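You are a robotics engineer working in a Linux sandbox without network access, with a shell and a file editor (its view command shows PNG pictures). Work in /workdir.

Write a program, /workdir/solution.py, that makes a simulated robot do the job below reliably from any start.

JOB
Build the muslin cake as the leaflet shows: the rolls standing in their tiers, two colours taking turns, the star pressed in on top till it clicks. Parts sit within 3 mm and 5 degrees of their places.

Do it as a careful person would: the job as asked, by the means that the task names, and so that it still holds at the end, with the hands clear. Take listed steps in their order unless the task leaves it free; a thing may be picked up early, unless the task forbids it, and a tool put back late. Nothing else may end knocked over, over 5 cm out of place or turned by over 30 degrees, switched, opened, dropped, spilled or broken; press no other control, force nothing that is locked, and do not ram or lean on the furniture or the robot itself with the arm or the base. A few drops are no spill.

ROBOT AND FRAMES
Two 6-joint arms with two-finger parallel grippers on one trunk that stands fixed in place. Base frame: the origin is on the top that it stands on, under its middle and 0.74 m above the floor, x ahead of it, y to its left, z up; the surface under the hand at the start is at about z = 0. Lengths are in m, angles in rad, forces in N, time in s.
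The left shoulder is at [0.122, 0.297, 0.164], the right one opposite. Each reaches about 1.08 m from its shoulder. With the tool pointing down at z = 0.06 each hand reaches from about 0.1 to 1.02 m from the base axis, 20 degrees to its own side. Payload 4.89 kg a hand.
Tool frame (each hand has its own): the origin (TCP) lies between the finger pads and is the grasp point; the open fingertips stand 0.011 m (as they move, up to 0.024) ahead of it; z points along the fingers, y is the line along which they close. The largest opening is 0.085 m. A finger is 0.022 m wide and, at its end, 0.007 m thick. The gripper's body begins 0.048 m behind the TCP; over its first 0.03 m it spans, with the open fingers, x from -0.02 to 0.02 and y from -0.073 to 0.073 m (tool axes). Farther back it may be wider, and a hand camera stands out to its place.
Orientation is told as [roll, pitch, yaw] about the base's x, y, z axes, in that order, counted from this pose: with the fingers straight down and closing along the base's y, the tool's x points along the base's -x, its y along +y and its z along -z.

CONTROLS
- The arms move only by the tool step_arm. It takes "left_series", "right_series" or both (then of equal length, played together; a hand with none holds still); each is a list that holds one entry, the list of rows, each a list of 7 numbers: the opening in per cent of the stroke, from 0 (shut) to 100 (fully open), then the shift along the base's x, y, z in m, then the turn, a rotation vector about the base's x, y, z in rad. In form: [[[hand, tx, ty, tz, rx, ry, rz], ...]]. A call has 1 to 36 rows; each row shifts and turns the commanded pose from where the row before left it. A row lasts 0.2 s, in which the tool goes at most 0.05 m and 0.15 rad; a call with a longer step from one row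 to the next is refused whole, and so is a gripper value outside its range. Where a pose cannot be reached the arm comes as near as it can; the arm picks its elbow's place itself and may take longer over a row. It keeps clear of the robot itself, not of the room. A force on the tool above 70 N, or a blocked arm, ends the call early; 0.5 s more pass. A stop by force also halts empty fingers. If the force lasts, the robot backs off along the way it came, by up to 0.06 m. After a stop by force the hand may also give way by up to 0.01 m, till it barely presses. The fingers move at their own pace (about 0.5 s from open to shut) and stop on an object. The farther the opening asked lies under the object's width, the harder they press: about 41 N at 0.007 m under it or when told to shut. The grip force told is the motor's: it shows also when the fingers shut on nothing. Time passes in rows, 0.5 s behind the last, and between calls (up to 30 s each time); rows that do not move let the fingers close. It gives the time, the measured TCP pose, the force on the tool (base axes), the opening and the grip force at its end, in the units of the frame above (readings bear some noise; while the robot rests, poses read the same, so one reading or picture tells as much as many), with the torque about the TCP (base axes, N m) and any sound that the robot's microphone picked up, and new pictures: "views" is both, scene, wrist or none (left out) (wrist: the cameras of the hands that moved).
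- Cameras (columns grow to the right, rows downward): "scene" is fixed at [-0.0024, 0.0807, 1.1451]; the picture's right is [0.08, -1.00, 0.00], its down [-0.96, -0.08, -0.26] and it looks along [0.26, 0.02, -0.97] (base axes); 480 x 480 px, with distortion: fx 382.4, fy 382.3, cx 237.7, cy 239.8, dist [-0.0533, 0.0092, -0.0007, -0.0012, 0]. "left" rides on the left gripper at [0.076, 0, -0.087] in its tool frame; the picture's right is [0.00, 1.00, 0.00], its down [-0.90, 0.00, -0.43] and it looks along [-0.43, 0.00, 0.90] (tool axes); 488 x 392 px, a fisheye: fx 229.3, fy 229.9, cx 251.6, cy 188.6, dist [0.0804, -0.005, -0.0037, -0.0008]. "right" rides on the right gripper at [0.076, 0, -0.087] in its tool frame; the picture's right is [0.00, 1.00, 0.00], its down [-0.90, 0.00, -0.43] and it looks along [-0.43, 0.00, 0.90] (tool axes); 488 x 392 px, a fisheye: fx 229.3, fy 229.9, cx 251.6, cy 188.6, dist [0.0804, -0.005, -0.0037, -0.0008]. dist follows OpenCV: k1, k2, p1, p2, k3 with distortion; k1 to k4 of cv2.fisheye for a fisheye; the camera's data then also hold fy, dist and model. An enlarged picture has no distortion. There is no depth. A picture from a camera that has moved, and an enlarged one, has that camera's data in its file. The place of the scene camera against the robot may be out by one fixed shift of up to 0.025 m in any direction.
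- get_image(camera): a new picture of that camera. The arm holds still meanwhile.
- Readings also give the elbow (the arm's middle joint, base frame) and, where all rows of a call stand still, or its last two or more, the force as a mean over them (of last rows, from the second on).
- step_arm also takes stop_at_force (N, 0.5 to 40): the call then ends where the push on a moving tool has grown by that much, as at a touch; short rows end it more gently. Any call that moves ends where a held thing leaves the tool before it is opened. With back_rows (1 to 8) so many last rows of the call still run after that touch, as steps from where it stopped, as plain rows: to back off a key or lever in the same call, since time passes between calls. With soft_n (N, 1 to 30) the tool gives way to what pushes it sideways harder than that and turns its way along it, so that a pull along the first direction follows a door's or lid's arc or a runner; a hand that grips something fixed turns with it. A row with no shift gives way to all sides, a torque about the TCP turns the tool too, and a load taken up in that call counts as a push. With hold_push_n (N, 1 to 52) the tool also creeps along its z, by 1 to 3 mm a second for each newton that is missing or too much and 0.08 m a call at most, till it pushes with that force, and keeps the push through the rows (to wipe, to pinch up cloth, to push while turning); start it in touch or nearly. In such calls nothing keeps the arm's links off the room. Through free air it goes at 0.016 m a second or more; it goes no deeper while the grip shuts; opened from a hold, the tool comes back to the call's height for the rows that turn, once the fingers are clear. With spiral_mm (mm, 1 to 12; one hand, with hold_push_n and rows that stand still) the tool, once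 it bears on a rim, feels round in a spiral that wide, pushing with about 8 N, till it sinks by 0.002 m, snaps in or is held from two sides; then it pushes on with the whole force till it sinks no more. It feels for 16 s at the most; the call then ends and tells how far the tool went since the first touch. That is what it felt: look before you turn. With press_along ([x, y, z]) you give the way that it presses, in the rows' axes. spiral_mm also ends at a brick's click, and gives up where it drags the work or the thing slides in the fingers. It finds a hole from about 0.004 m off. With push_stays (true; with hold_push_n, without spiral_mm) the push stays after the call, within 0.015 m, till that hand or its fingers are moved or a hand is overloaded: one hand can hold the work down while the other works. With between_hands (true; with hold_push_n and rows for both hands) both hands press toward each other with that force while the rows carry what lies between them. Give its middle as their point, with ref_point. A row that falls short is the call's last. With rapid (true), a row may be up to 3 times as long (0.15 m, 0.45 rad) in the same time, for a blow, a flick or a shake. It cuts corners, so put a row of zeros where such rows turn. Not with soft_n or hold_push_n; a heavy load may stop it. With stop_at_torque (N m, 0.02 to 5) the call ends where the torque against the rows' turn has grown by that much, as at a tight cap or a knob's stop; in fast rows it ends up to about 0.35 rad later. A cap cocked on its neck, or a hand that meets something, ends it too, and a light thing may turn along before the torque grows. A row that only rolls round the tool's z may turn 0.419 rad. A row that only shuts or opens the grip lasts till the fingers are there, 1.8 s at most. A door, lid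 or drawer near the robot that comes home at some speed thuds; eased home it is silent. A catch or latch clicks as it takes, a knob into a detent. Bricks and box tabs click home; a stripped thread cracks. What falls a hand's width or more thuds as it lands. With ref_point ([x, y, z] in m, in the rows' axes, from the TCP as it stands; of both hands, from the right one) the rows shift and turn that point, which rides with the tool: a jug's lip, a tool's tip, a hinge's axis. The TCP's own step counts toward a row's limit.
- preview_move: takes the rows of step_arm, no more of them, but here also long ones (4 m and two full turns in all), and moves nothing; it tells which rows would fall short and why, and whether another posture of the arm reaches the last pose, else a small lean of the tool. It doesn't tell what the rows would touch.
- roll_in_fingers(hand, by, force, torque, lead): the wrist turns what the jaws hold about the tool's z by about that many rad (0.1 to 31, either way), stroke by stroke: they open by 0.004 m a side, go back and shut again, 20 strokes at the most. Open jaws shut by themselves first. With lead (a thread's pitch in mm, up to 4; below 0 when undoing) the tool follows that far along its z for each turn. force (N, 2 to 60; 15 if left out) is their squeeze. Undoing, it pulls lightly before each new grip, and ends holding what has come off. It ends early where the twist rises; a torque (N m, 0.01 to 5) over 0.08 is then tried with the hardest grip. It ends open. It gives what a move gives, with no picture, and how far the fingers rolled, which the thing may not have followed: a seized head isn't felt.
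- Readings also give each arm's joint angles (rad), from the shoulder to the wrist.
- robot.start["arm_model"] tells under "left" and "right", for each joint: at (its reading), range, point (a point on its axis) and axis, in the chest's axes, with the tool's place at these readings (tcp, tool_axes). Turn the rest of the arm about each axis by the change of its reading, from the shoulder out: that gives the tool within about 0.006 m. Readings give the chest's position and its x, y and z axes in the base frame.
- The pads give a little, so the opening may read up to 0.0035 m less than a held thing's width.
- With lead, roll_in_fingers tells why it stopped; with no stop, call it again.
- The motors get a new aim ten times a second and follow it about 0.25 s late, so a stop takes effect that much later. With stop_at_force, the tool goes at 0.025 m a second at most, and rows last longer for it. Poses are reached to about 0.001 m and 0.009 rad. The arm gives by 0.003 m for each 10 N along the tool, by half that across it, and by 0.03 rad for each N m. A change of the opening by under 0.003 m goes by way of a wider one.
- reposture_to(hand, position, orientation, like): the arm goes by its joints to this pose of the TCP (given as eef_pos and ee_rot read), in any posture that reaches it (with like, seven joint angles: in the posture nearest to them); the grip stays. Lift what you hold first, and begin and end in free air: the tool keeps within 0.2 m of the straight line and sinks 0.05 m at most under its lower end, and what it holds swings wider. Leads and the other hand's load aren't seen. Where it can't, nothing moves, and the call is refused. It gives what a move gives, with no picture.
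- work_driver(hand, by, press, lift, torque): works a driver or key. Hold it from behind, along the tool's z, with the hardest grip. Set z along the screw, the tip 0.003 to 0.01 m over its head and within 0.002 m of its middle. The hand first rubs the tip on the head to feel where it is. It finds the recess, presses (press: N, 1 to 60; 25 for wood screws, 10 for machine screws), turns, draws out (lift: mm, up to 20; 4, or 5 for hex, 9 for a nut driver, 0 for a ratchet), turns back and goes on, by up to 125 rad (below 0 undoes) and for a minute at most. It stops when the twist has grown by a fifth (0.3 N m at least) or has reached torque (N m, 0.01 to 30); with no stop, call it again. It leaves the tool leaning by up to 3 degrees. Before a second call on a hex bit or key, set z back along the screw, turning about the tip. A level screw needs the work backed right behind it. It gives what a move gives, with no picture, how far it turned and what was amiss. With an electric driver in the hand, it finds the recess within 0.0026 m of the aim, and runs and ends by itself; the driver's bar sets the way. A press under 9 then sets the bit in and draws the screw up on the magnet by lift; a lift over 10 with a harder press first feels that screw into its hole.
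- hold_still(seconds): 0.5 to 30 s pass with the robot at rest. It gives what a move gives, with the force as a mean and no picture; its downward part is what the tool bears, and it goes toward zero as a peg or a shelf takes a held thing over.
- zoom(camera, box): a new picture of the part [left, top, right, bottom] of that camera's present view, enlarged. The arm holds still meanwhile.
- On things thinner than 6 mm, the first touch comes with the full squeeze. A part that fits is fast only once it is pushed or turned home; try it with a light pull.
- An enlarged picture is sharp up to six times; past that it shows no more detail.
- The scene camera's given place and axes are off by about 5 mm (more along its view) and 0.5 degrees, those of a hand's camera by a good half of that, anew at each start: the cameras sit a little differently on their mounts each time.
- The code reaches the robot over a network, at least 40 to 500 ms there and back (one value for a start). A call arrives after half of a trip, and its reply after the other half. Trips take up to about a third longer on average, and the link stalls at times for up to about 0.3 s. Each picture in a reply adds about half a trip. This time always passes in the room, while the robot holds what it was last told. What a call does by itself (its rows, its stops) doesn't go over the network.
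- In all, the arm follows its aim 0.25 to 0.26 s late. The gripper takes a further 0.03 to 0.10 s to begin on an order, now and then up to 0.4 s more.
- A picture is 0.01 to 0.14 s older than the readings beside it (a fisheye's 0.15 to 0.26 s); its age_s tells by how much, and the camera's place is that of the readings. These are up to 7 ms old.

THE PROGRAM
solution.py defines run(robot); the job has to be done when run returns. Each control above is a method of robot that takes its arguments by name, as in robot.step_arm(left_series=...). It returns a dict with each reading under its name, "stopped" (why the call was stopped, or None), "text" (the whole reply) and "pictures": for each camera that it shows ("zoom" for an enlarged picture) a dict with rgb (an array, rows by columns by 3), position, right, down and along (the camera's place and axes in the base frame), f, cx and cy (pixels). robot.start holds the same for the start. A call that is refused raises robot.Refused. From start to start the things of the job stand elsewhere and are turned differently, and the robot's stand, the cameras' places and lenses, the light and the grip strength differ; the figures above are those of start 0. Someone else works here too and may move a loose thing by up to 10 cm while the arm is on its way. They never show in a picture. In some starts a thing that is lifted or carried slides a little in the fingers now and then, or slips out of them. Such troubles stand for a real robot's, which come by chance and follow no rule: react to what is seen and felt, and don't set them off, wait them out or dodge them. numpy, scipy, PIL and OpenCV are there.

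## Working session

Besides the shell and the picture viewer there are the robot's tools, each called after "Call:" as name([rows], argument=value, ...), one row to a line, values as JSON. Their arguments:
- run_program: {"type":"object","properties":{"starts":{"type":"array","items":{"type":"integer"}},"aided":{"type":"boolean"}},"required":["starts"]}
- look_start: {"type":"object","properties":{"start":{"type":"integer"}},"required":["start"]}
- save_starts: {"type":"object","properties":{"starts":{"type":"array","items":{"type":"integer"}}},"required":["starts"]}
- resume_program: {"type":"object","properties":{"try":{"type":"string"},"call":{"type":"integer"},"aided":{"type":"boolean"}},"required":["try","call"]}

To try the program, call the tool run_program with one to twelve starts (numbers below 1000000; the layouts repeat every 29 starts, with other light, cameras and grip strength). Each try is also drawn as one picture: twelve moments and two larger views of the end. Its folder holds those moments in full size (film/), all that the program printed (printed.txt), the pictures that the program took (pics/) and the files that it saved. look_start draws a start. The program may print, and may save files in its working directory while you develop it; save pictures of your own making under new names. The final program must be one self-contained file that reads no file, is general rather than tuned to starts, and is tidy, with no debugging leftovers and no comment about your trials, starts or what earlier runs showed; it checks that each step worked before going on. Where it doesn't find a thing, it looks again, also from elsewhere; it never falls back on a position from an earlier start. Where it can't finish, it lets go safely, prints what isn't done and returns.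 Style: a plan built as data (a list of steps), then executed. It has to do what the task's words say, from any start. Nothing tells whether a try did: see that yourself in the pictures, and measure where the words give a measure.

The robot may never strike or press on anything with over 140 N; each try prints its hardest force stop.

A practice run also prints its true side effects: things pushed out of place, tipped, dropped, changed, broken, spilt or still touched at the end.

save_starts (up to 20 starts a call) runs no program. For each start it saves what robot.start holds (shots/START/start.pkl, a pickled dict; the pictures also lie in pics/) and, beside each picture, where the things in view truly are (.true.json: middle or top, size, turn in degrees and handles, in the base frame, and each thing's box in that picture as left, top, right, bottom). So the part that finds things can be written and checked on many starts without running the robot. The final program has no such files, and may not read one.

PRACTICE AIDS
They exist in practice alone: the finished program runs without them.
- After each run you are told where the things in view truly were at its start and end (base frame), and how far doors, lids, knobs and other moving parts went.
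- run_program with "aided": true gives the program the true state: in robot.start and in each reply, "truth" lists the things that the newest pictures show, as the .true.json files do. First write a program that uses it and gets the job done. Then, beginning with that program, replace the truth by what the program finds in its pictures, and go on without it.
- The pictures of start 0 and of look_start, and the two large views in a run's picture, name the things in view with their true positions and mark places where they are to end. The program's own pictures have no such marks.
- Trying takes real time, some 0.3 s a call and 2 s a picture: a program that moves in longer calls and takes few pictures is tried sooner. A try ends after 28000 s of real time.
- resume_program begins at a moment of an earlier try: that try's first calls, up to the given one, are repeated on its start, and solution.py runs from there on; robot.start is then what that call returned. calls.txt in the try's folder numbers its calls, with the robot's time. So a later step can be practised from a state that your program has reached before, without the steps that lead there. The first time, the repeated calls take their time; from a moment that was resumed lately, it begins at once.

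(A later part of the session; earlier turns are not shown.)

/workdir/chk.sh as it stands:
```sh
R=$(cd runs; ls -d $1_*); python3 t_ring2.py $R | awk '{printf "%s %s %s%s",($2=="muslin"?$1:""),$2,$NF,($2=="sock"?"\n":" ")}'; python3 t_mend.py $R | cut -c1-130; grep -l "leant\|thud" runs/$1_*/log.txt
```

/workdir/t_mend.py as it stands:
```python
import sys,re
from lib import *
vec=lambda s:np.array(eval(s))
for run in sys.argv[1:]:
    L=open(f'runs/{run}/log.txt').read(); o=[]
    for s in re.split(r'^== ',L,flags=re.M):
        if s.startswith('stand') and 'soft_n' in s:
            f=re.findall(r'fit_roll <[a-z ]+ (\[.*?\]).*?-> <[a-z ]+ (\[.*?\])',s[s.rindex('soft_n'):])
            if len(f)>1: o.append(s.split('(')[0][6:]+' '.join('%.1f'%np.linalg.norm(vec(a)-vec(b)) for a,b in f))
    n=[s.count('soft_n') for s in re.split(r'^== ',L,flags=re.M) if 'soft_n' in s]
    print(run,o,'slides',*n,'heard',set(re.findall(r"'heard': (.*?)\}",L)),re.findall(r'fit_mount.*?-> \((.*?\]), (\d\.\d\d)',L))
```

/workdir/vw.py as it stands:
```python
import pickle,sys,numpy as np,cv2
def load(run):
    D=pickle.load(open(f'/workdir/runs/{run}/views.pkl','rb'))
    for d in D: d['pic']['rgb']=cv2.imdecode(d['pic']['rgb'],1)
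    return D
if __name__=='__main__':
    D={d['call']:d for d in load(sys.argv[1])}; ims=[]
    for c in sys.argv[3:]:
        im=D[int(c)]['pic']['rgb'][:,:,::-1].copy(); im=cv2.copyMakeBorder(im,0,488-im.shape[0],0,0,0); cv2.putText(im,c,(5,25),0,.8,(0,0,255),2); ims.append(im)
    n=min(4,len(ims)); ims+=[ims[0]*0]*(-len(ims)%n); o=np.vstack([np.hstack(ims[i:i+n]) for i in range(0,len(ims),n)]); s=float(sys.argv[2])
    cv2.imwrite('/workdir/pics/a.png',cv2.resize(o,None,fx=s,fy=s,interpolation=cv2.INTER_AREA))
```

Call:
run_program(starts=[99,100,101,102,103,104])

```text
start 99: the program ran to its end; ended at 1233 s after 742 calls; force stops 0; side effects: none; picture: runs/035_start99/film.png
truly, at the start (base frame, m): cake board middle [0.422, -0.067, 0.059], turned 96.0 degrees; rolled muslin middle [0.293, 0.405, 0.038], turned 40.0 degrees; rolled muslin middle [0.088, 0.191, 0.038], turned 110.0 degrees; rolled muslin middle [0.253, 0.296, 0.038], turned 81.0 degrees; rolled muslin middle [0.358, 0.1, 0.038], turned -102.0 degrees; rolled muslin middle [0.173, -0.041, 0.038], turned 150.0 degrees; rolled muslin middle [0.396, 0.448, 0.038], turned 155.0 degrees; wide cake tier middle [0.588, 0.292, 0.04], turned -61.0 degrees; rolled face cloth middle [0.221, -0.358, 0.029], turned -98.0 degrees; rolled face cloth middle [0.383, -0.384, 0.029], turned 110.0 degrees; rolled face cloth middle [0.364, -0.445, 0.029], turned -86.0 degrees; rolled face cloth middle [0.409, -0.506, 0.029], turned 91.0 degrees; rolled face cloth middle [0.251, -0.093, 0.029], turned -46.0 degrees; rolled face cloth middle [0.355, -0.217, 0.029], turned 19.0 degrees; narrow cake tier middle [0.45, -0.262, 0.025], turned 15.0 degrees; rolled sock middle [0.315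, -0.364, 0.022], turned -86.0 degrees
truly, at the end (base frame, m): cake board middle [0.449, -0.005, 0.059], turned 95.0 degrees; rolled muslin middle [0.493, -0.006, 0.062], turned 107.0 degrees; rolled muslin middle [0.426, -0.046, 0.062], turned -104.0 degrees; rolled muslin middle [0.404, -0.006, 0.062], turned 150.0 degrees; rolled muslin middle [0.427, 0.036, 0.062], turned 153.0 degrees; wide cake tier middle [0.449, -0.006, 0.141], turned -61.0 degrees; rolled face cloth middle [0.468, 0.022, 0.134], turned -37.0 degrees; rolled face cloth middle [0.484, -0.006, 0.134], turned 106.0 degrees; rolled face cloth middle [0.432, 0.023, 0.134], turned 108.0 degrees; rolled face cloth middle [0.415, -0.007, 0.134], turned -48.0 degrees; rolled face cloth middle [0.433, -0.036, 0.134], turned 16.0 degrees; narrow cake tier middle [0.448, -0.006, 0.189], turned 16.0 degrees; rolled sock middle [0.442, -0.03, 0.19], turned -92.0 degrees; rolled sock middle [0.468, -0.021, 0.19], turned -94.0 degrees; rolled sock middle [0.441, 0.019, 0.19], turned -174.0 degrees; rolled sock middle [0.425, -0.008, 0.19], turned 169.0 degrees
stand muslin 1 (blue) in the board: the cake is not where it was
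The cake is built.

start 100: the program ran to its end; ended at 1188 s after 657 calls; force stops 0; side effects: none; picture: runs/035_start100/film.png
truly, at the start (base frame, m): cake board middle [0.256, 0.086, 0.059], turned 96.0 degrees; rolled muslin middle [0.191, 0.431, 0.038], turned 173.0 degrees; rolled muslin middle [0.284, 0.25, 0.038], turned 79.0 degrees; rolled muslin middle [0.21, 0.341, 0.038], turned 119.0 degrees; rolled muslin middle [0.404, 0.527, 0.038], turned 5.0 degrees; rolled muslin middle [0.186, 0.261, 0.038], turned -43.0 degrees; rolled muslin middle [0.55, 0.471, 0.038], turned -172.0 degrees; wide cake tier middle [0.436, 0.235, 0.04], turned -93.0 degrees; rolled face cloth middle [0.116, -0.2, 0.029], turned 179.0 degrees; rolled face cloth middle [0.207, -0.288, 0.029], turned 118.0 degrees; rolled face cloth middle [0.413, -0.143, 0.029], turned -98.0 degrees; rolled face cloth middle [0.526, -0.18, 0.029], turned -44.0 degrees; rolled face cloth middle [0.279, -0.12, 0.029], turned -37.0 degrees; rolled face cloth middle [0.495, 0.134, 0.029], turned -46.0 degrees; narrow cake tier middle [0.457, -0.03, 0.025], turned 49.0 degrees; rolled sock middle [0.367, -0.218, 0.022], turned -73.0 degrees
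truly, at the end (base frame, m): cake board middle [0.256, 0.086, 0.059], turned 96.0 degrees; rolled muslin middle [0.278, 0.125, 0.062], turned -146.0 degrees; rolled muslin middle [0.234, 0.046, 0.062], turned 76.0 degrees; rolled muslin middle [0.301, 0.085, 0.062], turned 2.0 degrees; rolled muslin middle [0.211, 0.085, 0.062], turned -46.0 degrees; rolled muslin middle [0.232, 0.124, 0.062], turned -172.0 degrees; wide cake tier middle [0.256, 0.086, 0.141], turned -93.0 degrees; rolled face cloth middle [0.273, 0.114, 0.134], turned -170.0 degrees; rolled face cloth middle [0.239, 0.115, 0.134], turned 86.0 degrees; rolled face cloth middle [0.273, 0.056, 0.134], turned -101.0 degrees; rolled face cloth middle [0.289, 0.085, 0.134], turned -48.0 degrees; rolled face cloth middle [0.222, 0.085, 0.134], turned -40.0 degrees; rolled face cloth middle [0.239, 0.055, 0.134], turned -49.0 degrees; narrow cake tier middle [0.255, 0.086, 0.189], turned 49.0 degrees; rolled sock middle [0.248, 0.063, 0.19], turned -64.0 degrees; rolled sock middle [0.248, 0.108, 0.19], turned -60.0 degrees
The cake is built.

start 101: the program ran to its end; ended at 1263 s after 694 calls; force stops 0; side effects: none; picture: runs/035_start101/film.png
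truly, at the start (base frame, m): cake board middle [0.27, -0.136, 0.059], turned 79.0 degrees; rolled muslin middle [0.605, 0.168, 0.038], turned -4.0 degrees; rolled muslin middle [0.245, 0.119, 0.038], turned -145.0 degrees; rolled muslin middle [0.309, 0.224, 0.038], turned 96.0 degrees; rolled muslin middle [0.156, 0.13, 0.038], turned 58.0 degrees; rolled muslin middle [0.17, 0.325, 0.038], turned 177.0 degrees; rolled muslin middle [0.428, -0.119, 0.038], turned 149.0 degrees; wide cake tier middle [0.435, 0.064, 0.04], turned -84.0 degrees; rolled face cloth middle [0.19, 0.027, 0.029], turned -175.0 degrees; rolled face cloth middle [0.24, -0.465, 0.029], turned 77.0 degrees; rolled face cloth middle [0.29, -0.358, 0.029], turned 154.0 degrees; rolled face cloth middle [0.28, -0.546, 0.029], turned -130.0 degrees; rolled face cloth middle [0.463, -0.198, 0.029], turned 104.0 degrees; rolled face cloth middle [0.38, -0.306, 0.029], turned 19.0 degrees; narrow cake tier middle [0.472, -0.284, 0.025], turned -88.0 degrees; rolled sock middle [0.351, -0.596, 0.022], turned 156.0 degrees
truly, at the end (base frame, m): cake board middle [0.27, -0.136, 0.059], turned 79.0 degrees; rolled muslin middle [0.293, -0.175, 0.062], turned -8.0 degrees; rolled muslin middle [0.315, -0.137, 0.062], turned -147.0 degrees; rolled muslin middle [0.225, -0.136, 0.062], turned 100.0 degrees; rolled muslin middle [0.247, -0.098, 0.062], turned 64.0 degrees; rolled muslin middle [0.292, -0.097, 0.062], turned -66.0 degrees; rolled muslin middle [0.247, -0.175, 0.062], turned 146.0 degrees; wide cake tier middle [0.269, -0.136, 0.141], turned -82.0 degrees; rolled face cloth middle [0.236, -0.138, 0.134], turned -175.0 degrees; rolled face cloth middle [0.252, -0.107, 0.134], turned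 78.0 degrees; rolled face cloth middle [0.287, -0.107, 0.134], turned 151.0 degrees; rolled face cloth middle [0.304, -0.136, 0.134], turned -132.0 degrees; rolled face cloth middle [0.287, -0.166, 0.134], turned 102.0 degrees; rolled face cloth middle [0.252, -0.166, 0.134], turned 17.0 degrees; narrow cake tier middle [0.269, -0.136, 0.189], turned -87.0 degrees; rolled sock middle [0.288, -0.122, 0.19], turned 159.0 degrees
stand muslin 1 (blue) in the board: the blue muslin is not where it was
The cake is built.

start 102: the program ran to its end; ended at 1126 s after 696 calls; force stops 0; side effects: none; picture: runs/035_start102/film.png
truly, at the start (base frame, m): cake board middle [0.32, -0.03, 0.059], turned -90.0 degrees; rolled muslin middle [0.32, 0.36, 0.038], turned 132.0 degrees; rolled muslin middle [0.431, 0.156, 0.038], turned 149.0 degrees; rolled muslin middle [0.272, 0.274, 0.038], turned -143.0 degrees; rolled muslin middle [0.063, 0.211, 0.038], turned 33.0 degrees; rolled muslin middle [0.215, 0.17, 0.038], turned 137.0 degrees; rolled muslin middle [0.528, 0.404, 0.038], turned 179.0 degrees; wide cake tier middle [0.586, 0.258, 0.04], turned 2.0 degrees; rolled face cloth middle [0.123, -0.24, 0.029], turned 136.0 degrees; rolled face cloth middle [0.234, -0.363, 0.029], turned -99.0 degrees; rolled face cloth middle [0.392, -0.316, 0.029], turned 121.0 degrees; rolled face cloth middle [0.279, -0.166, 0.029], turned 18.0 degrees; rolled face cloth middle [0.176, -0.371, 0.029], turned 121.0 degrees; rolled face cloth middle [0.447, -0.245, 0.029], turned -175.0 degrees; narrow cake tier middle [0.485, -0.125, 0.025], turned -95.0 degrees; rolled sock middle [0.137, -0.155, 0.022], turned 9.0 degrees
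truly, at the end (base frame, m): cake board middle [0.32, -0.03, 0.059], turned -90.0 degrees; rolled muslin middle [0.343, 0.009, 0.062], turned 128.0 degrees; rolled muslin middle [0.298, -0.069, 0.062], turned 145.0 degrees; rolled muslin middle [0.343, -0.069, 0.062], turned -146.0 degrees; rolled muslin middle [0.365, -0.029, 0.062], turned -30.0 degrees; rolled muslin middle [0.275, -0.031, 0.062], turned 126.0 degrees; rolled muslin middle [0.297, 0.008, 0.062], turned 176.0 degrees; wide cake tier middle [0.32, -0.03, 0.141], turned 3.0 degrees; rolled face cloth middle [0.286, -0.031, 0.134], turned 120.0 degrees; rolled face cloth middle [0.302, -0.001, 0.134], turned -116.0 degrees; rolled face cloth middle [0.337, -0.059, 0.134], turned 119.0 degrees; rolled face cloth middle [0.304, -0.06, 0.134], turned 61.0 degrees; rolled face cloth middle [0.353, -0.029, 0.134], turned -177.0 degrees; narrow cake tier middle [0.319, -0.029, 0.189], turned -94.0 degrees; rolled sock middle [0.296, -0.03, 0.19], turned 6.0 degrees; rolled sock middle [0.312, -0.007, 0.19], turned -174.0 degrees
stand muslin 1 (blue) in the board: the blue muslin is not where it was
The cake is built.

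start 103: the program ran to its end; ended at 1373 s after 836 calls; force stops 0; side effects: none; picture: runs/035_start103/film.png
truly, at the start (base frame, m): cake board middle [0.176, -0.19, 0.059], turned -155.0 degrees; rolled muslin middle [0.267, 0.129, 0.038], turned 73.0 degrees; rolled muslin middle [0.265, 0.316, 0.038], turned -43.0 degrees; rolled muslin middle [0.091, 0.001, 0.038], turned 31.0 degrees; rolled muslin middle [0.386, 0.313, 0.038], turned 159.0 degrees; rolled muslin middle [0.292, 0.014, 0.038], turned -56.0 degrees; rolled muslin middle [0.379, 0.12, 0.038], turned 106.0 degrees; wide cake tier middle [0.566, 0.194, 0.04], turned 158.0 degrees; rolled face cloth middle [0.206, -0.397, 0.029], turned 83.0 degrees; rolled face cloth middle [0.524, -0.506, 0.029], turned 93.0 degrees; rolled face cloth middle [0.379, -0.098, 0.029], turned -23.0 degrees; rolled face cloth middle [0.393, -0.325, 0.029], turned -37.0 degrees; rolled face cloth middle [0.389, -0.569, 0.029], turned 150.0 degrees; rolled face cloth middle [0.33, -0.363, 0.029], turned 153.0 degrees; narrow cake tier middle [0.483, -0.165, 0.025], turned -74.0 degrees; rolled sock middle [0.479, -0.287, 0.022], turned 179.0 degrees
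truly, at the end (base frame, m): cake board middle [0.176, -0.19, 0.059], turned -155.0 degrees; rolled muslin middle [0.184, -0.236, 0.062], turned 76.0 degrees; rolled muslin middle [0.168, -0.145, 0.062], turned -29.0 degrees; rolled muslin middle [0.21, -0.162, 0.062], turned 38.0 degrees; rolled muslin middle [0.218, -0.206, 0.062], turned 173.0 degrees; rolled muslin middle [0.134, -0.175, 0.062], turned -49.0 degrees; rolled muslin middle [0.141, -0.218, 0.062], turned 99.0 degrees; wide cake tier middle [0.176, -0.19, 0.141], turned 157.0 degrees; rolled face cloth middle [0.203, -0.169, 0.134], turned -150.0 degrees; rolled face cloth middle [0.15, -0.212, 0.134], turned 85.0 degrees; rolled face cloth middle [0.182, -0.224, 0.134], turned 26.0 degrees; rolled face cloth middle [0.208, -0.202, 0.134], turned -28.0 degrees; rolled face cloth middle [0.144, -0.177, 0.134], turned 141.0 degrees; rolled face cloth middle [0.171, -0.156, 0.134], turned 162.0 degrees; narrow cake tier middle [0.176, -0.189, 0.189], turned -74.0 degrees; rolled sock middle [0.199, -0.183, 0.19], turned 131.0 degrees
The cake is built.

start 104: the program ran to its end; ended at 1423 s after 718 calls; force stops 0; side effects: none; picture: runs/035_start104/film.png
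truly, at the start (base frame, m): cake board middle [0.32, -0.03, 0.059], turned -90.0 degrees; rolled muslin middle [0.213, 0.245, 0.038], turned 46.0 degrees; rolled muslin middle [0.131, 0.009, 0.038], turned 168.0 degrees; rolled muslin middle [0.534, 0.379, 0.038], turned 180.0 degrees; rolled muslin middle [0.352, 0.423, 0.038], turned 108.0 degrees; rolled muslin middle [0.181, 0.372, 0.038], turned 151.0 degrees; rolled muslin middle [0.5, 0.012, 0.038], turned -37.0 degrees; wide cake tier middle [0.448, 0.193, 0.04], turned -103.0 degrees; rolled face cloth middle [0.123, -0.121, 0.029], turned 116.0 degrees; rolled face cloth middle [0.216, -0.194, 0.029], turned 57.0 degrees; rolled face cloth middle [0.042, -0.251, 0.029], turned 32.0 degrees; rolled face cloth middle [0.514, -0.157, 0.029], turned -161.0 degrees; rolled face cloth middle [0.219, -0.425, 0.029], turned -104.0 degrees; rolled face cloth middle [0.284, -0.477, 0.029], turned -22.0 degrees; narrow cake tier middle [0.381, -0.355, 0.025], turned -167.0 degrees; rolled sock middle [0.252, -0.37, 0.022], turned -165.0 degrees
truly, at the end (base frame, m): cake board middle [0.259, 0.027, 0.059], turned -89.0 degrees; rolled muslin middle [0.214, 0.025, 0.062], turned 42.0 degrees; rolled muslin middle [0.237, -0.012, 0.062], turned -134.0 degrees; rolled muslin middle [0.281, -0.011, 0.062], turned 177.0 degrees; rolled muslin middle [0.235, 0.065, 0.062], turned 109.0 degrees; rolled muslin middle [0.281, 0.066, 0.062], turned 178.0 degrees; rolled muslin middle [0.304, 0.028, 0.062], turned -41.0 degrees; wide cake tier middle [0.259, 0.028, 0.141], turned -103.0 degrees; rolled face cloth middle [0.225, 0.028, 0.134], turned 114.0 degrees; rolled face cloth middle [0.242, -0.002, 0.134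], turned 54.0 degrees; rolled face cloth middle [0.277, -0.002, 0.134], turned 29.0 degrees; rolled face cloth middle [0.293, 0.028, 0.134], turned -164.0 degrees; rolled face cloth middle [0.276, 0.057, 0.134], turned -137.0 degrees; rolled face cloth middle [0.243, 0.058, 0.134], turned -70.0 degrees; narrow cake tier middle [0.259, 0.027, 0.189], turned -166.0 degrees; rolled sock middle [0.253, 0.052, 0.19], turned -149.0 degrees
stand muslin 1 (blue) in the board: the cake is not where it was
The cake is built.
```

```bash
cd /workdir; sh chk.sh 035 | cut -c1-130; cat t_ring2.py
```

```text
035_start100 muslin 1.7  cloth 1.1  sock 1.2
035_start101 muslin 1.6  cloth 1.2  sock 0.8
035_start102 muslin 1.3  cloth 1.2  sock 1.2
035_start103 muslin 1.3  cloth 0.6  sock 1.1
035_start104 muslin 1.7  cloth 1.2  sock 2.4
035_start99 muslin 1.2  cloth 1.9  sock 2.0
035_start100 [] slides 2 2 2 2 2 3 1 2 2 2 2 2 2 1 2 3 2 2 2 1 heard {"'snap'"} [('[0.3, 2.0, -2.3, 2.2, -1.7, 4.8]', '0.27'), ('[
035_start101 ['sock 2 1.7 0.7'] slides 2 2 2 2 2 2 1 2 2 2 2 2 2 1 2 2 2 2 2 2 heard {"'snap'"} [('[-1.7, -3.0, -4.0, -2.9, 4.5, 7
035_start102 ['face cloth 4 1.5 0.6'] slides 2 2 2 2 2 2 1 2 2 2 2 2 2 1 2 2 2 2 2 3 heard {"'snap'"} [('[6.5, 1.3, -7.1, 0.3, 3.3
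035_start103 [] slides 2 2 2 2 2 2 1 2 2 2 2 2 2 1 2 2 2 2 2 2 heard {"'snap'"} [('[-0.8, -1.6, -3.2, -2.4, -3.3, -1.8]', '0.41'),
035_start104 [] slides 2 2 2 2 2 2 1 2 2 2 2 2 2 1 2 2 2 2 2 1 heard {"'snap'"} [('[-1.6, -2.0, 5.9, 3.5, -1.9, 1.1]', '0.43'), ('
035_start99 [] slides 2 2 2 2 2 2 1 2 2 2 2 3 2 1 2 2 2 2 2 3 heard {"'snap'"} [('[-2.1, 3.5, 0.4, 0.9, -0.7, -4.0]', '0.57'), ('[
import vw,sys,re
from lib import *
# ring deviations (radial, tangential mm) measured in the view taken of the cake before the next tier / star
for run in sys.argv[1:]:
    D={d['call']:d for d in vw.load(run)}; L=open(f'runs/{run}/log.txt').read()
    m=re.search(r'^phase (\S+)',L,re.M); ph=float(m.group(1)) if m else 0
    for tier,nxt in zip(TIERS,('put the wide','put the narrow','press the star')):
        if '== '+nxt not in L: continue
        t=L[L.index('== '+nxt):]; t=t[:t.index('\n==')] if '\n==' in t else t
        m=re.findall(r'pic (\d+) \w+ zoom\n  fit_tray <%s .*?-> <[a-z ]+ (\[.*?\])'%tier.tray.name,t)
        if not m: continue
        d=D[int(m[-1][0])]; c=np.array(eval(m[-1][1]))/1e3; v=View(d['pic'],d['mount'],d['tint'],d['robot']); q=[];S=[]
        for i in range(tier.count):
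            a=ph+i*2*np.pi/tier.count; r=Thing(tier.roll,'',c+tier.tray.floor*UP+tier.ring*heading(a),UP)
            p,s=find_spiral(v,tier.roll,r.along(tier.roll.height-GROOVE),UP,.006); q.append(complex(*(p-c)[:2])*np.exp(-1j*a)*1e3-tier.ring*1e3); S.append(s)
        q=np.array(q); ok=np.array(S)>.5
        if ok.any(): print(run,tier.roll.name[-6:].ljust(6),'rad',np.round(np.where(ok,q.real,np.nan),1),'tan',np.round(np.where(ok,q.imag,np.nan),1),'dev %.1f'%abs(q-1j*q.imag[ok].mean())[ok].max())
```

Call:
run_program(starts=[105,106,123,124,126,128])

```text
start 105: the program ran to its end; ended at 1050 s after 652 calls; force stops 0; side effects: none; picture: runs/036_start105/film.png
truly, at the start (base frame, m): cake board middle [0.318, 0.607, 0.059], turned -88.0 degrees; rolled muslin middle [0.249, 0.848, 0.038], turned 65.0 degrees; rolled muslin middle [0.507, 0.985, 0.038], turned 180.0 degrees; rolled muslin middle [0.325, 0.821, 0.038], turned 86.0 degrees; rolled muslin middle [0.202, 0.965, 0.038], turned 56.0 degrees; rolled muslin middle [0.321, 0.755, 0.038], turned -1.0 degrees; rolled muslin middle [0.163, 0.674, 0.038], turned 152.0 degrees; wide cake tier middle [0.489, 0.777, 0.04], turned -90.0 degrees; rolled face cloth middle [0.26, 0.268, 0.029], turned -48.0 degrees; rolled face cloth middle [0.357, 0.301, 0.029], turned -28.0 degrees; rolled face cloth middle [0.274, 0.106, 0.029], turned -73.0 degrees; rolled face cloth middle [0.123, 0.23, 0.029], turned 148.0 degrees; rolled face cloth middle [0.267, 0.17, 0.029], turned 27.0 degrees; rolled face cloth middle [0.497, 0.672, 0.029], turned -20.0 degrees; narrow cake tier middle [0.464, 0.428, 0.025], turned 78.0 degrees; rolled sock middle [0.183, 0.549, 0.022], turned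 161.0 degrees
truly, at the end (base frame, m): cake board middle [0.318, 0.607, 0.059], turned -88.0 degrees; rolled muslin middle [0.341, 0.567, 0.062], turned 83.0 degrees; rolled muslin middle [0.363, 0.607, 0.062], turned 52.0 degrees; rolled muslin middle [0.273, 0.606, 0.062], turned -19.0 degrees; wide cake tier middle [0.318, 0.606, 0.141], turned -90.0 degrees; rolled face cloth middle [0.284, 0.605, 0.134], turned -50.0 degrees; rolled face cloth middle [0.352, 0.606, 0.134], turned -32.0 degrees; rolled face cloth middle [0.335, 0.635, 0.134], turned -77.0 degrees; rolled face cloth middle [0.334, 0.576, 0.134], turned 39.0 degrees; narrow cake tier middle [0.318, 0.606, 0.189], turned 79.0 degrees; rolled sock middle [0.31, 0.629, 0.19], turned -168.0 degrees; rolled sock middle [0.31, 0.584, 0.19], turned 63.0 degrees; rolled sock middle [0.337, 0.592, 0.19], turned 142.0 degrees; rolled sock middle [0.337, 0.62, 0.19], turned 177.0 degrees; rolled sock middle [0.294, 0.606, 0.19], turned -117.0 degrees; star topper middle [0.318, 0.606, 0.239], turned 90.0 degrees
The cake is built.

start 106: the program ran to its end; ended at 1072 s after 701 calls; force stops 0; side effects: none; picture: runs/036_start106/film.png
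truly, at the start (base frame, m): cake board middle [0.32, 0.104, 0.059], turned -90.0 degrees; rolled muslin middle [0.384, 0.469, 0.038], turned -98.0 degrees; rolled muslin middle [0.202, 0.405, 0.038], turned -120.0 degrees; rolled muslin middle [0.062, 0.21, 0.038], turned 41.0 degrees; rolled muslin middle [0.259, 0.259, 0.038], turned 160.0 degrees; rolled muslin middle [0.235, 0.44, 0.038], turned 55.0 degrees; rolled muslin middle [0.539, 0.529, 0.038], turned -3.0 degrees; wide cake tier middle [0.444, 0.325, 0.04], turned -108.0 degrees; rolled face cloth middle [0.156, -0.03, 0.029], turned -63.0 degrees; rolled face cloth middle [0.349, -0.235, 0.029], turned 135.0 degrees; rolled face cloth middle [0.369, -0.328, 0.029], turned -106.0 degrees; rolled face cloth middle [0.335, -0.077, 0.029], turned -16.0 degrees; rolled face cloth middle [0.247, -0.07, 0.029], turned 49.0 degrees; rolled face cloth middle [0.578, -0.226, 0.029], turned 25.0 degrees; narrow cake tier middle [0.434, -0.065, 0.025], turned -104.0 degrees; rolled sock middle [0.589, -0.292, 0.022], turned -52.0 degrees
truly, at the end (base frame, m): cake board middle [0.32, 0.104, 0.059], turned -90.0 degrees; rolled muslin middle [0.342, 0.063, 0.062], turned -109.0 degrees; rolled muslin middle [0.298, 0.142, 0.062], turned 178.0 degrees; rolled muslin middle [0.275, 0.103, 0.062], turned 38.0 degrees; rolled muslin middle [0.298, 0.063, 0.062], turned 157.0 degrees; rolled muslin middle [0.366, 0.103, 0.062], turned -7.0 degrees; wide cake tier middle [0.32, 0.103, 0.141], turned -112.0 degrees; rolled face cloth middle [0.338, 0.074, 0.134], turned -51.0 degrees; rolled face cloth middle [0.354, 0.104, 0.134], turned 131.0 degrees; rolled face cloth middle [0.337, 0.132, 0.134], turned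 -108.0 degrees; rolled face cloth middle [0.303, 0.074, 0.134], turned -20.0 degrees; rolled face cloth middle [0.286, 0.104, 0.134], turned 43.0 degrees; rolled face cloth middle [0.304, 0.132, 0.134], turned 23.0 degrees; narrow cake tier middle [0.32, 0.104, 0.189], turned -104.0 degrees; rolled sock middle [0.312, 0.126, 0.19], turned -38.0 degrees; rolled sock middle [0.339, 0.089, 0.19], turned 48.0 degrees
The cake is built.

start 123: the program ran to its end; ended at 1202 s after 772 calls; force stops 0; side effects: none; picture: runs/036_start123/film.png
truly, at the start (base frame, m): cake board middle [0.266, 0.0, 0.059], turned 5.0 degrees; rolled muslin middle [0.347, 0.491, 0.038], turned -163.0 degrees; rolled muslin middle [0.102, 0.172, 0.038], turned 58.0 degrees; rolled muslin middle [0.125, 0.258, 0.038], turned -53.0 degrees; rolled muslin middle [0.205, 0.306, 0.038], turned -108.0 degrees; rolled muslin middle [0.329, 0.289, 0.038], turned -3.0 degrees; rolled muslin middle [0.416, 0.104, 0.038], turned -96.0 degrees; wide cake tier middle [0.482, 0.216, 0.04], turned -100.0 degrees; rolled face cloth middle [0.182, -0.379, 0.029], turned -93.0 degrees; rolled face cloth middle [0.21, -0.443, 0.029], turned 19.0 degrees; rolled face cloth middle [0.335, -0.154, 0.029], turned 83.0 degrees; rolled face cloth middle [0.495, 0.1, 0.029], turned 48.0 degrees; rolled face cloth middle [0.263, -0.208, 0.029], turned 113.0 degrees; rolled face cloth middle [0.369, -0.396, 0.029], turned -54.0 degrees; narrow cake tier middle [0.436, -0.149, 0.025], turned -79.0 degrees; rolled sock middle [0.138, -0.237, 0.022], turned 28.0 degrees
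truly, at the end (base frame, m): cake board middle [0.269, 0.084, 0.059], turned 5.0 degrees; rolled muslin middle [0.292, 0.044, 0.062], turned -167.0 degrees; rolled muslin middle [0.314, 0.084, 0.062], turned 56.0 degrees; rolled muslin middle [0.292, 0.123, 0.062], turned -57.0 degrees; rolled muslin middle [0.246, 0.123, 0.062], turned -115.0 degrees; rolled muslin middle [0.224, 0.083, 0.062], turned -6.0 degrees; rolled muslin middle [0.246, 0.045, 0.062], turned -100.0 degrees; wide cake tier middle [0.269, 0.085, 0.141], turned -100.0 degrees; rolled face cloth middle [0.286, 0.115, 0.134], turned -127.0 degrees; rolled face cloth middle [0.233, 0.084, 0.134], turned 80.0 degrees; rolled face cloth middle [0.251, 0.055, 0.134], turned 46.0 degrees; rolled face cloth middle [0.286, 0.054, 0.134], turned 110.0 degrees; rolled face cloth middle [0.303, 0.084, 0.134], turned -57.0 degrees; narrow cake tier middle [0.268, 0.085, 0.189], turned -79.0 degrees; rolled sock middle [0.261, 0.062, 0.19], turned 37.0 degrees; rolled sock middle [0.261, 0.108, 0.19], turned -37.0 degrees
stand muslin 1 (blue) in the board: the cake is not where it was
The cake is built.

start 124: the program ran to its end; ended at 1123 s after 709 calls; force stops 0; side effects: none; picture: runs/036_start124/film.png
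truly, at the start (base frame, m): cake board middle [0.252, 0.004, 0.059], turned -95.0 degrees; rolled muslin middle [0.233, 0.174, 0.038], turned -122.0 degrees; rolled muslin middle [0.233, 0.249, 0.038], turned 104.0 degrees; rolled muslin middle [0.394, 0.446, 0.038], turned -177.0 degrees; rolled muslin middle [0.214, 0.342, 0.038], turned -90.0 degrees; rolled muslin middle [0.148, 0.216, 0.038], turned 134.0 degrees; wide cake tier middle [0.402, 0.253, 0.04], turned -1.0 degrees; rolled face cloth middle [0.403, -0.069, 0.029], turned -28.0 degrees; rolled face cloth middle [0.327, -0.372, 0.029], turned 148.0 degrees; rolled face cloth middle [0.216, -0.412, 0.016], turned 107.0 degrees; rolled face cloth middle [0.26, -0.21, 0.029], turned -4.0 degrees; rolled face cloth middle [0.398, -0.28, 0.029], turned -167.0 degrees; rolled face cloth middle [0.377, -0.438, 0.029], turned 119.0 degrees; narrow cake tier middle [0.445, 0.084, 0.025], turned -90.0 degrees; rolled sock middle [0.471, -0.159, 0.022], turned -175.0 degrees; rolled sock middle [0.219, -0.14, 0.022], turned -46.0 degrees
truly, at the end (base frame, m): cake board middle [0.252, 0.004, 0.059], turned -95.0 degrees; rolled muslin middle [0.208, 0.003, 0.062], turned -124.0 degrees; rolled muslin middle [0.297, 0.004, 0.062], turned 101.0 degrees; rolled muslin middle [0.23, 0.043, 0.062], turned 2.0 degrees; rolled muslin middle [0.275, 0.043, 0.062], turned -18.0 degrees; rolled muslin middle [0.23, -0.035, 0.062], turned 176.0 degrees; wide cake tier middle [0.253, 0.004, 0.141], turned 0.0 degrees; rolled face cloth middle [0.219, 0.002, 0.134], turned -46.0 degrees; rolled face cloth middle [0.287, 0.003, 0.134], turned 145.0 degrees; rolled face cloth middle [0.271, 0.033, 0.134], turned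 129.0 degrees; rolled face cloth middle [0.236, -0.026, 0.134], turned -6.0 degrees; rolled face cloth middle [0.27, -0.026, 0.134], turned -170.0 degrees; rolled face cloth middle [0.235, 0.033, 0.134], turned 118.0 degrees; narrow cake tier middle [0.252, 0.004, 0.189], turned -90.0 degrees; rolled sock middle [0.272, 0.017, 0.19], turned -156.0 degrees; rolled sock middle [0.229, 0.004, 0.19], turned -34.0 degrees
The cake is built.

start 126: the program ran to its end; ended at 1421 s after 740 calls; force stops 0; side effects: none; picture: runs/036_start126/film.png
truly, at the start (base frame, m): cake board middle [0.229, 0.075, 0.059], turned -69.0 degrees; rolled muslin middle [0.173, 0.306, 0.038], turned 14.0 degrees; rolled muslin middle [0.469, 0.214, 0.038], turned 139.0 degrees; rolled muslin middle [0.445, 0.119, 0.038], turned 108.0 degrees; rolled muslin middle [0.341, 0.302, 0.038], turned 178.0 degrees; rolled muslin middle [0.637, 0.332, 0.038], turned 38.0 degrees; rolled muslin middle [0.167, 0.382, 0.038], turned 102.0 degrees; wide cake tier middle [0.466, 0.323, 0.04], turned -91.0 degrees; rolled face cloth middle [0.424, -0.132, 0.029], turned 9.0 degrees; rolled face cloth middle [0.293, -0.23, 0.029], turned 72.0 degrees; rolled face cloth middle [0.357, -0.348, 0.029], turned 117.0 degrees; rolled face cloth middle [0.26, -0.133, 0.029], turned -107.0 degrees; rolled face cloth middle [0.511, -0.165, 0.029], turned -163.0 degrees; rolled face cloth middle [0.23, -0.24, 0.029], turned -3.0 degrees; narrow cake tier middle [0.474, -0.015, 0.025], turned 137.0 degrees; rolled sock middle [0.261, -0.293, 0.022], turned -132.0 degrees
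truly, at the end (base frame, m): cake board middle [0.229, 0.075, 0.059], turned -69.0 degrees; rolled muslin middle [0.251, 0.037, 0.062], turned 102.0 degrees; rolled muslin middle [0.273, 0.076, 0.062], turned 135.0 degrees; rolled muslin middle [0.184, 0.075, 0.062], turned 106.0 degrees; rolled muslin middle [0.205, 0.037, 0.062], turned 175.0 degrees; rolled muslin middle [0.25, 0.114, 0.062], turned 5.0 degrees; rolled muslin middle [0.206, 0.113, 0.062], turned 132.0 degrees; wide cake tier middle [0.228, 0.075, 0.141], turned -92.0 degrees; rolled face cloth middle [0.194, 0.075, 0.134], turned 7.0 degrees; rolled face cloth middle [0.262, 0.076, 0.134], turned 68.0 degrees; rolled face cloth middle [0.211, 0.046, 0.134], turned -109.0 degrees; rolled face cloth middle [0.246, 0.046, 0.134], turned -166.0 degrees; rolled face cloth middle [0.212, 0.105, 0.134], turned -4.0 degrees; narrow cake tier middle [0.228, 0.076, 0.189], turned 137.0 degrees; rolled sock middle [0.222, 0.053, 0.19], turned -123.0 degrees; rolled sock middle [0.247, 0.09, 0.19], turned 178.0 degrees
put the wide tier on the peg: the fingers did not close on the wide tier
The cake is built.

start 128: the program ran to its end; ended at 1057 s after 648 calls; force stops 0; side effects: none; picture: runs/036_start128/film.png
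truly, at the start (base frame, m): cake board middle [0.422, -0.067, 0.059], turned 96.0 degrees; rolled muslin middle [0.293, 0.405, 0.038], turned 40.0 degrees; rolled muslin middle [0.088, 0.191, 0.038], turned 110.0 degrees; rolled muslin middle [0.253, 0.296, 0.038], turned 81.0 degrees; rolled muslin middle [0.358, 0.1, 0.038], turned -102.0 degrees; rolled muslin middle [0.173, -0.041, 0.038], turned 150.0 degrees; rolled muslin middle [0.396, 0.448, 0.038], turned 155.0 degrees; wide cake tier middle [0.588, 0.292, 0.04], turned -61.0 degrees; rolled face cloth middle [0.221, -0.358, 0.029], turned -98.0 degrees; rolled face cloth middle [0.383, -0.384, 0.029], turned 110.0 degrees; rolled face cloth middle [0.364, -0.445, 0.029], turned -86.0 degrees; rolled face cloth middle [0.409, -0.506, 0.029], turned 91.0 degrees; rolled face cloth middle [0.251, -0.093, 0.029], turned -46.0 degrees; rolled face cloth middle [0.355, -0.217, 0.029], turned 19.0 degrees; narrow cake tier middle [0.45, -0.262, 0.025], turned 15.0 degrees; rolled sock middle [0.315, -0.364, 0.022], turned -86.0 degrees
truly, at the end (base frame, m): cake board middle [0.422, -0.067, 0.059], turned 96.0 degrees; rolled muslin middle [0.446, -0.027, 0.062], turned 36.0 degrees; rolled muslin middle [0.468, -0.067, 0.062], turned 106.0 degrees; rolled muslin middle [0.401, -0.106, 0.062], turned -104.0 degrees; rolled muslin middle [0.377, -0.068, 0.062], turned 148.0 degrees; rolled muslin middle [0.4, -0.027, 0.062], turned 154.0 degrees; wide cake tier middle [0.423, -0.067, 0.141], turned -60.0 degrees; rolled face cloth middle [0.44, -0.038, 0.134], turned -40.0 degrees; rolled face cloth middle [0.457, -0.067, 0.134], turned 108.0 degrees; rolled face cloth middle [0.44, -0.096, 0.134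], turned -68.0 degrees; rolled face cloth middle [0.406, -0.038, 0.134], turned 88.0 degrees; rolled face cloth middle [0.389, -0.069, 0.134], turned -48.0 degrees; rolled face cloth middle [0.407, -0.098, 0.134], turned 17.0 degrees; narrow cake tier middle [0.423, -0.067, 0.189], turned 16.0 degrees; rolled sock middle [0.416, -0.09, 0.19], turned -92.0 degrees; rolled sock middle [0.442, -0.081, 0.19], turned -95.0 degrees
The cake is built.
```

```bash
cd /workdir; sh chk.sh 036 | cut -c1-130; python3 t_ring2.py 035_start104 035_start99 033_start92; grep -B14 -A3 "SETBACK" runs/036_start126/log.txt | cut -c1-200
```

```text
036_start105 muslin 1.1  cloth 1.3  sock 0.8
036_start106 muslin 1.3  cloth 1.1  sock 0.8
036_start123 muslin 1.4  cloth 1.5  sock 0.7
036_start124 muslin 0.7  cloth 1.9  sock 1.1
036_start126 muslin 1.5  cloth 0.6  sock 1.1
036_start128 muslin 0.9  cloth 1.4  sock 1.3
036_start105 [] slides 2 2 2 2 2 2 1 2 2 2 2 2 2 1 2 2 2 2 2 2 heard {"'snap'"} [('[-1.7, -1.6, 3.3, 3.6, 3.6, 3.7]', '0.39'), ('[
036_start106 ['sock 3 2.1 1.4'] slides 3 2 2 2 2 2 1 2 2 2 2 2 2 1 2 2 2 2 2 2 heard {"'snap'"} [('[-1.8, 0.5, 1.3, -2.9, -0.5, 1.
036_start123 [] slides 2 2 2 2 2 2 1 2 2 2 2 2 2 1 2 2 2 2 2 2 heard {"'snap'"} [('[-1.9, -0.7, 5.0, -3.4, -4.8, 1.5]', '0.44'), (
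036_start124 ['face cloth 5 1.9 1.9'] slides 2 2 2 2 2 2 1 2 2 2 2 2 2 1 2 2 2 2 2 2 heard {"'snap'"} [('[1.4, 0.5, 0.5, -0.1, -0.
036_start126 [] slides 2 2 2 2 2 2 1 2 2 2 2 2 2 1 2 2 2 2 2 2 heard {"'snap'"} [('[1.7, -1.1, 5.4, -1.0, 1.3, 3.1]', '0.29'), ('[
036_start128 [] slides 2 2 2 2 2 2 1 2 2 2 2 2 2 1 2 2 2 2 2 2 heard {"'snap'"} [('[0.6, -0.7, -0.2, 1.2, 0.5, 0.3]', '0.27'), ('[
035_start104 muslin rad [-0.4 -0.2 -1.4 -0.6  nan -0.7] tan [ 1.9  0.1 -0.2  0.1  nan  2.2] dev 1.7
035_start104  cloth rad [-0.6 -0.4  0.2 -0.8 -0.3 -0.4] tan [ 0.1  0.7  0.3  0.2  0.1 -1.1] dev 1.2
035_start104 sock   rad [ 0.6  0.4  0.  -0.4  1.1] tan [ 0.6  1.1  0.4  0.2 -2. ] dev 2.4
035_start99 muslin rad [-0.9  0.9 -0.1 -1.  -0.4  nan] tan [ 0.7  0.1  0.5 -0.5 -0.4  nan] dev 1.2
035_start99  cloth rad [-0.5 -0.4 -0.1  0.4 -0.9 -0.1] tan [ 0.9  1.1  0.  -0.2 -1.5  0.7] dev 1.9
035_start99 sock   rad [-0.5  0.3 -0.2 -0.8  1.7] tan [ 1.8  1.  -0.2 -0.5 -0.6] dev 2.0
033_start92 muslin rad [ 1.  -1.2  nan -0.8  0.1 -0.4] tan [-2.1 -1.   nan -0.5  0.8 -0.4] dev 1.7
033_start92  cloth rad [ 0.1 -0.5 -0.8 -0.4 -0.7 -0.1] tan [ 1.8  1.5  0.9  0.3  0.3 -0.2] dev 1.0
033_start92 sock   rad [-0.2 -0.9 -0.9 -0.6  1.9] tan [ 0.9 -0.1  0.6  0.3 -0.6] dev 2.1
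    mv 348 l 6 P([205.1, 114.1, 141.0],2.10,-0.00) err [-0.3, 0.0, 0.1] [2, 4, 0] F [-0.2, -0.4, -0.4] w 49.8  stop_at_force   
    mv 349 l 3 P([205.1, 114.1, 167.0],2.10,-0.00) err [-0.5, -1.0, -0.3] [2, 4, 0] F [0.1, -0.1, 0.9] w 49.8    
    pic 350 left zoom
  fit_roll <white muslin [205.3, 115.2, 24.0] ax[0.0, 0.0] s0.00> -> <white muslin [204.9, 114.0, 24.0] ax[0.0, 0.0] s0.85> 0.0s 
== put the wide tier on the peg clock 732.9 569.3 cpu 65 wall 498
  choose -> (<wide tier [465.0, 325.0, 0.0] ax[0.0, 0.0] s1.37>, M(11.7,left,park[181.7, -843.5, 420.0],P([465.0, 325.0, 62.4],1.57,0.00),(1.57, 0.0))) 0.5s 
    mv 353 l 11 P([465.0, 325.0, 134.7],1.57,0.00) err [-1.1, -1.1, 0.4] [2, 5, -2] F [-0.7, -0.4, -0.6] w 48.2    
    pic 354 left zoom
  fit_tray <wide tier [465.0, 325.0, 0.0] ax[0.0, 0.0] s1.37> -> <wide tier [465.5, 323.7, 0.0] ax[0.0, 0.0] s1.00> 0.1s 
    mv 355 l 3 P([465.5, 323.7, 108.7],1.57,0.00) err [-0.7, 0.3, 0.3] [3, 3, -2] F [-0.1, 0.5, -1.1] w 48.2    
    mv 356 l 1 P([466.2, 323.4, 108.7],1.57,0.00) err [-0.3, -0.7, 0.3] [3, 3, -2] F [0.5, -0.1, 0.6] w 48.2    
    mv 357 l 1 P([466.0, 324.1, 108.7],1.57,0.00) err [-0.3, -0.1, -0.8] [3, 3, -2] F [-0.2, -0.1, -0.6] w 48.2    
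    mv 358 l 11 P([466.0, 324.1, 62.4],1.57,0.00) err [0.0, -0.4, -0.8] [3, 3, -2] F [0.2, -0.4, -0.3] w 48.2  stop_at_force   
    mv 359 l 1 P([466.0, 324.1, 62.4],1.57,0.00) err [0.0, -0.4, -0.7] [3, 3, -2] F [0.0, -0.1, 0.0] w 26.3    
!! SETBACK ('the fingers did not close on the wide tier', array([0.46554027, 0.32368707, 0.04025   ]))
    mv 360 l 1 P([466.0, 324.1, 62.4],1.57,0.00) err [0.0, -0.4, -0.7] [3, 3, -2] F [0.4, 0.0, -0.3] w 31.7    
    mv 361 l 14 P([466.0, 324.1, 122.4],1.57,0.00) err [-0.9, -0.6, 0.7] [3, 3, -2] F [0.1, -0.9, 0.1] w 31.7  stop_at_force   
    mv 363 l 10 P([465.5, 364.7, 259.3],1.57,0.20) err [0.4, -0.7, -0.3] [1, 0, -2] F [-0.7, 0.4, 0.6] w 31.7    
```

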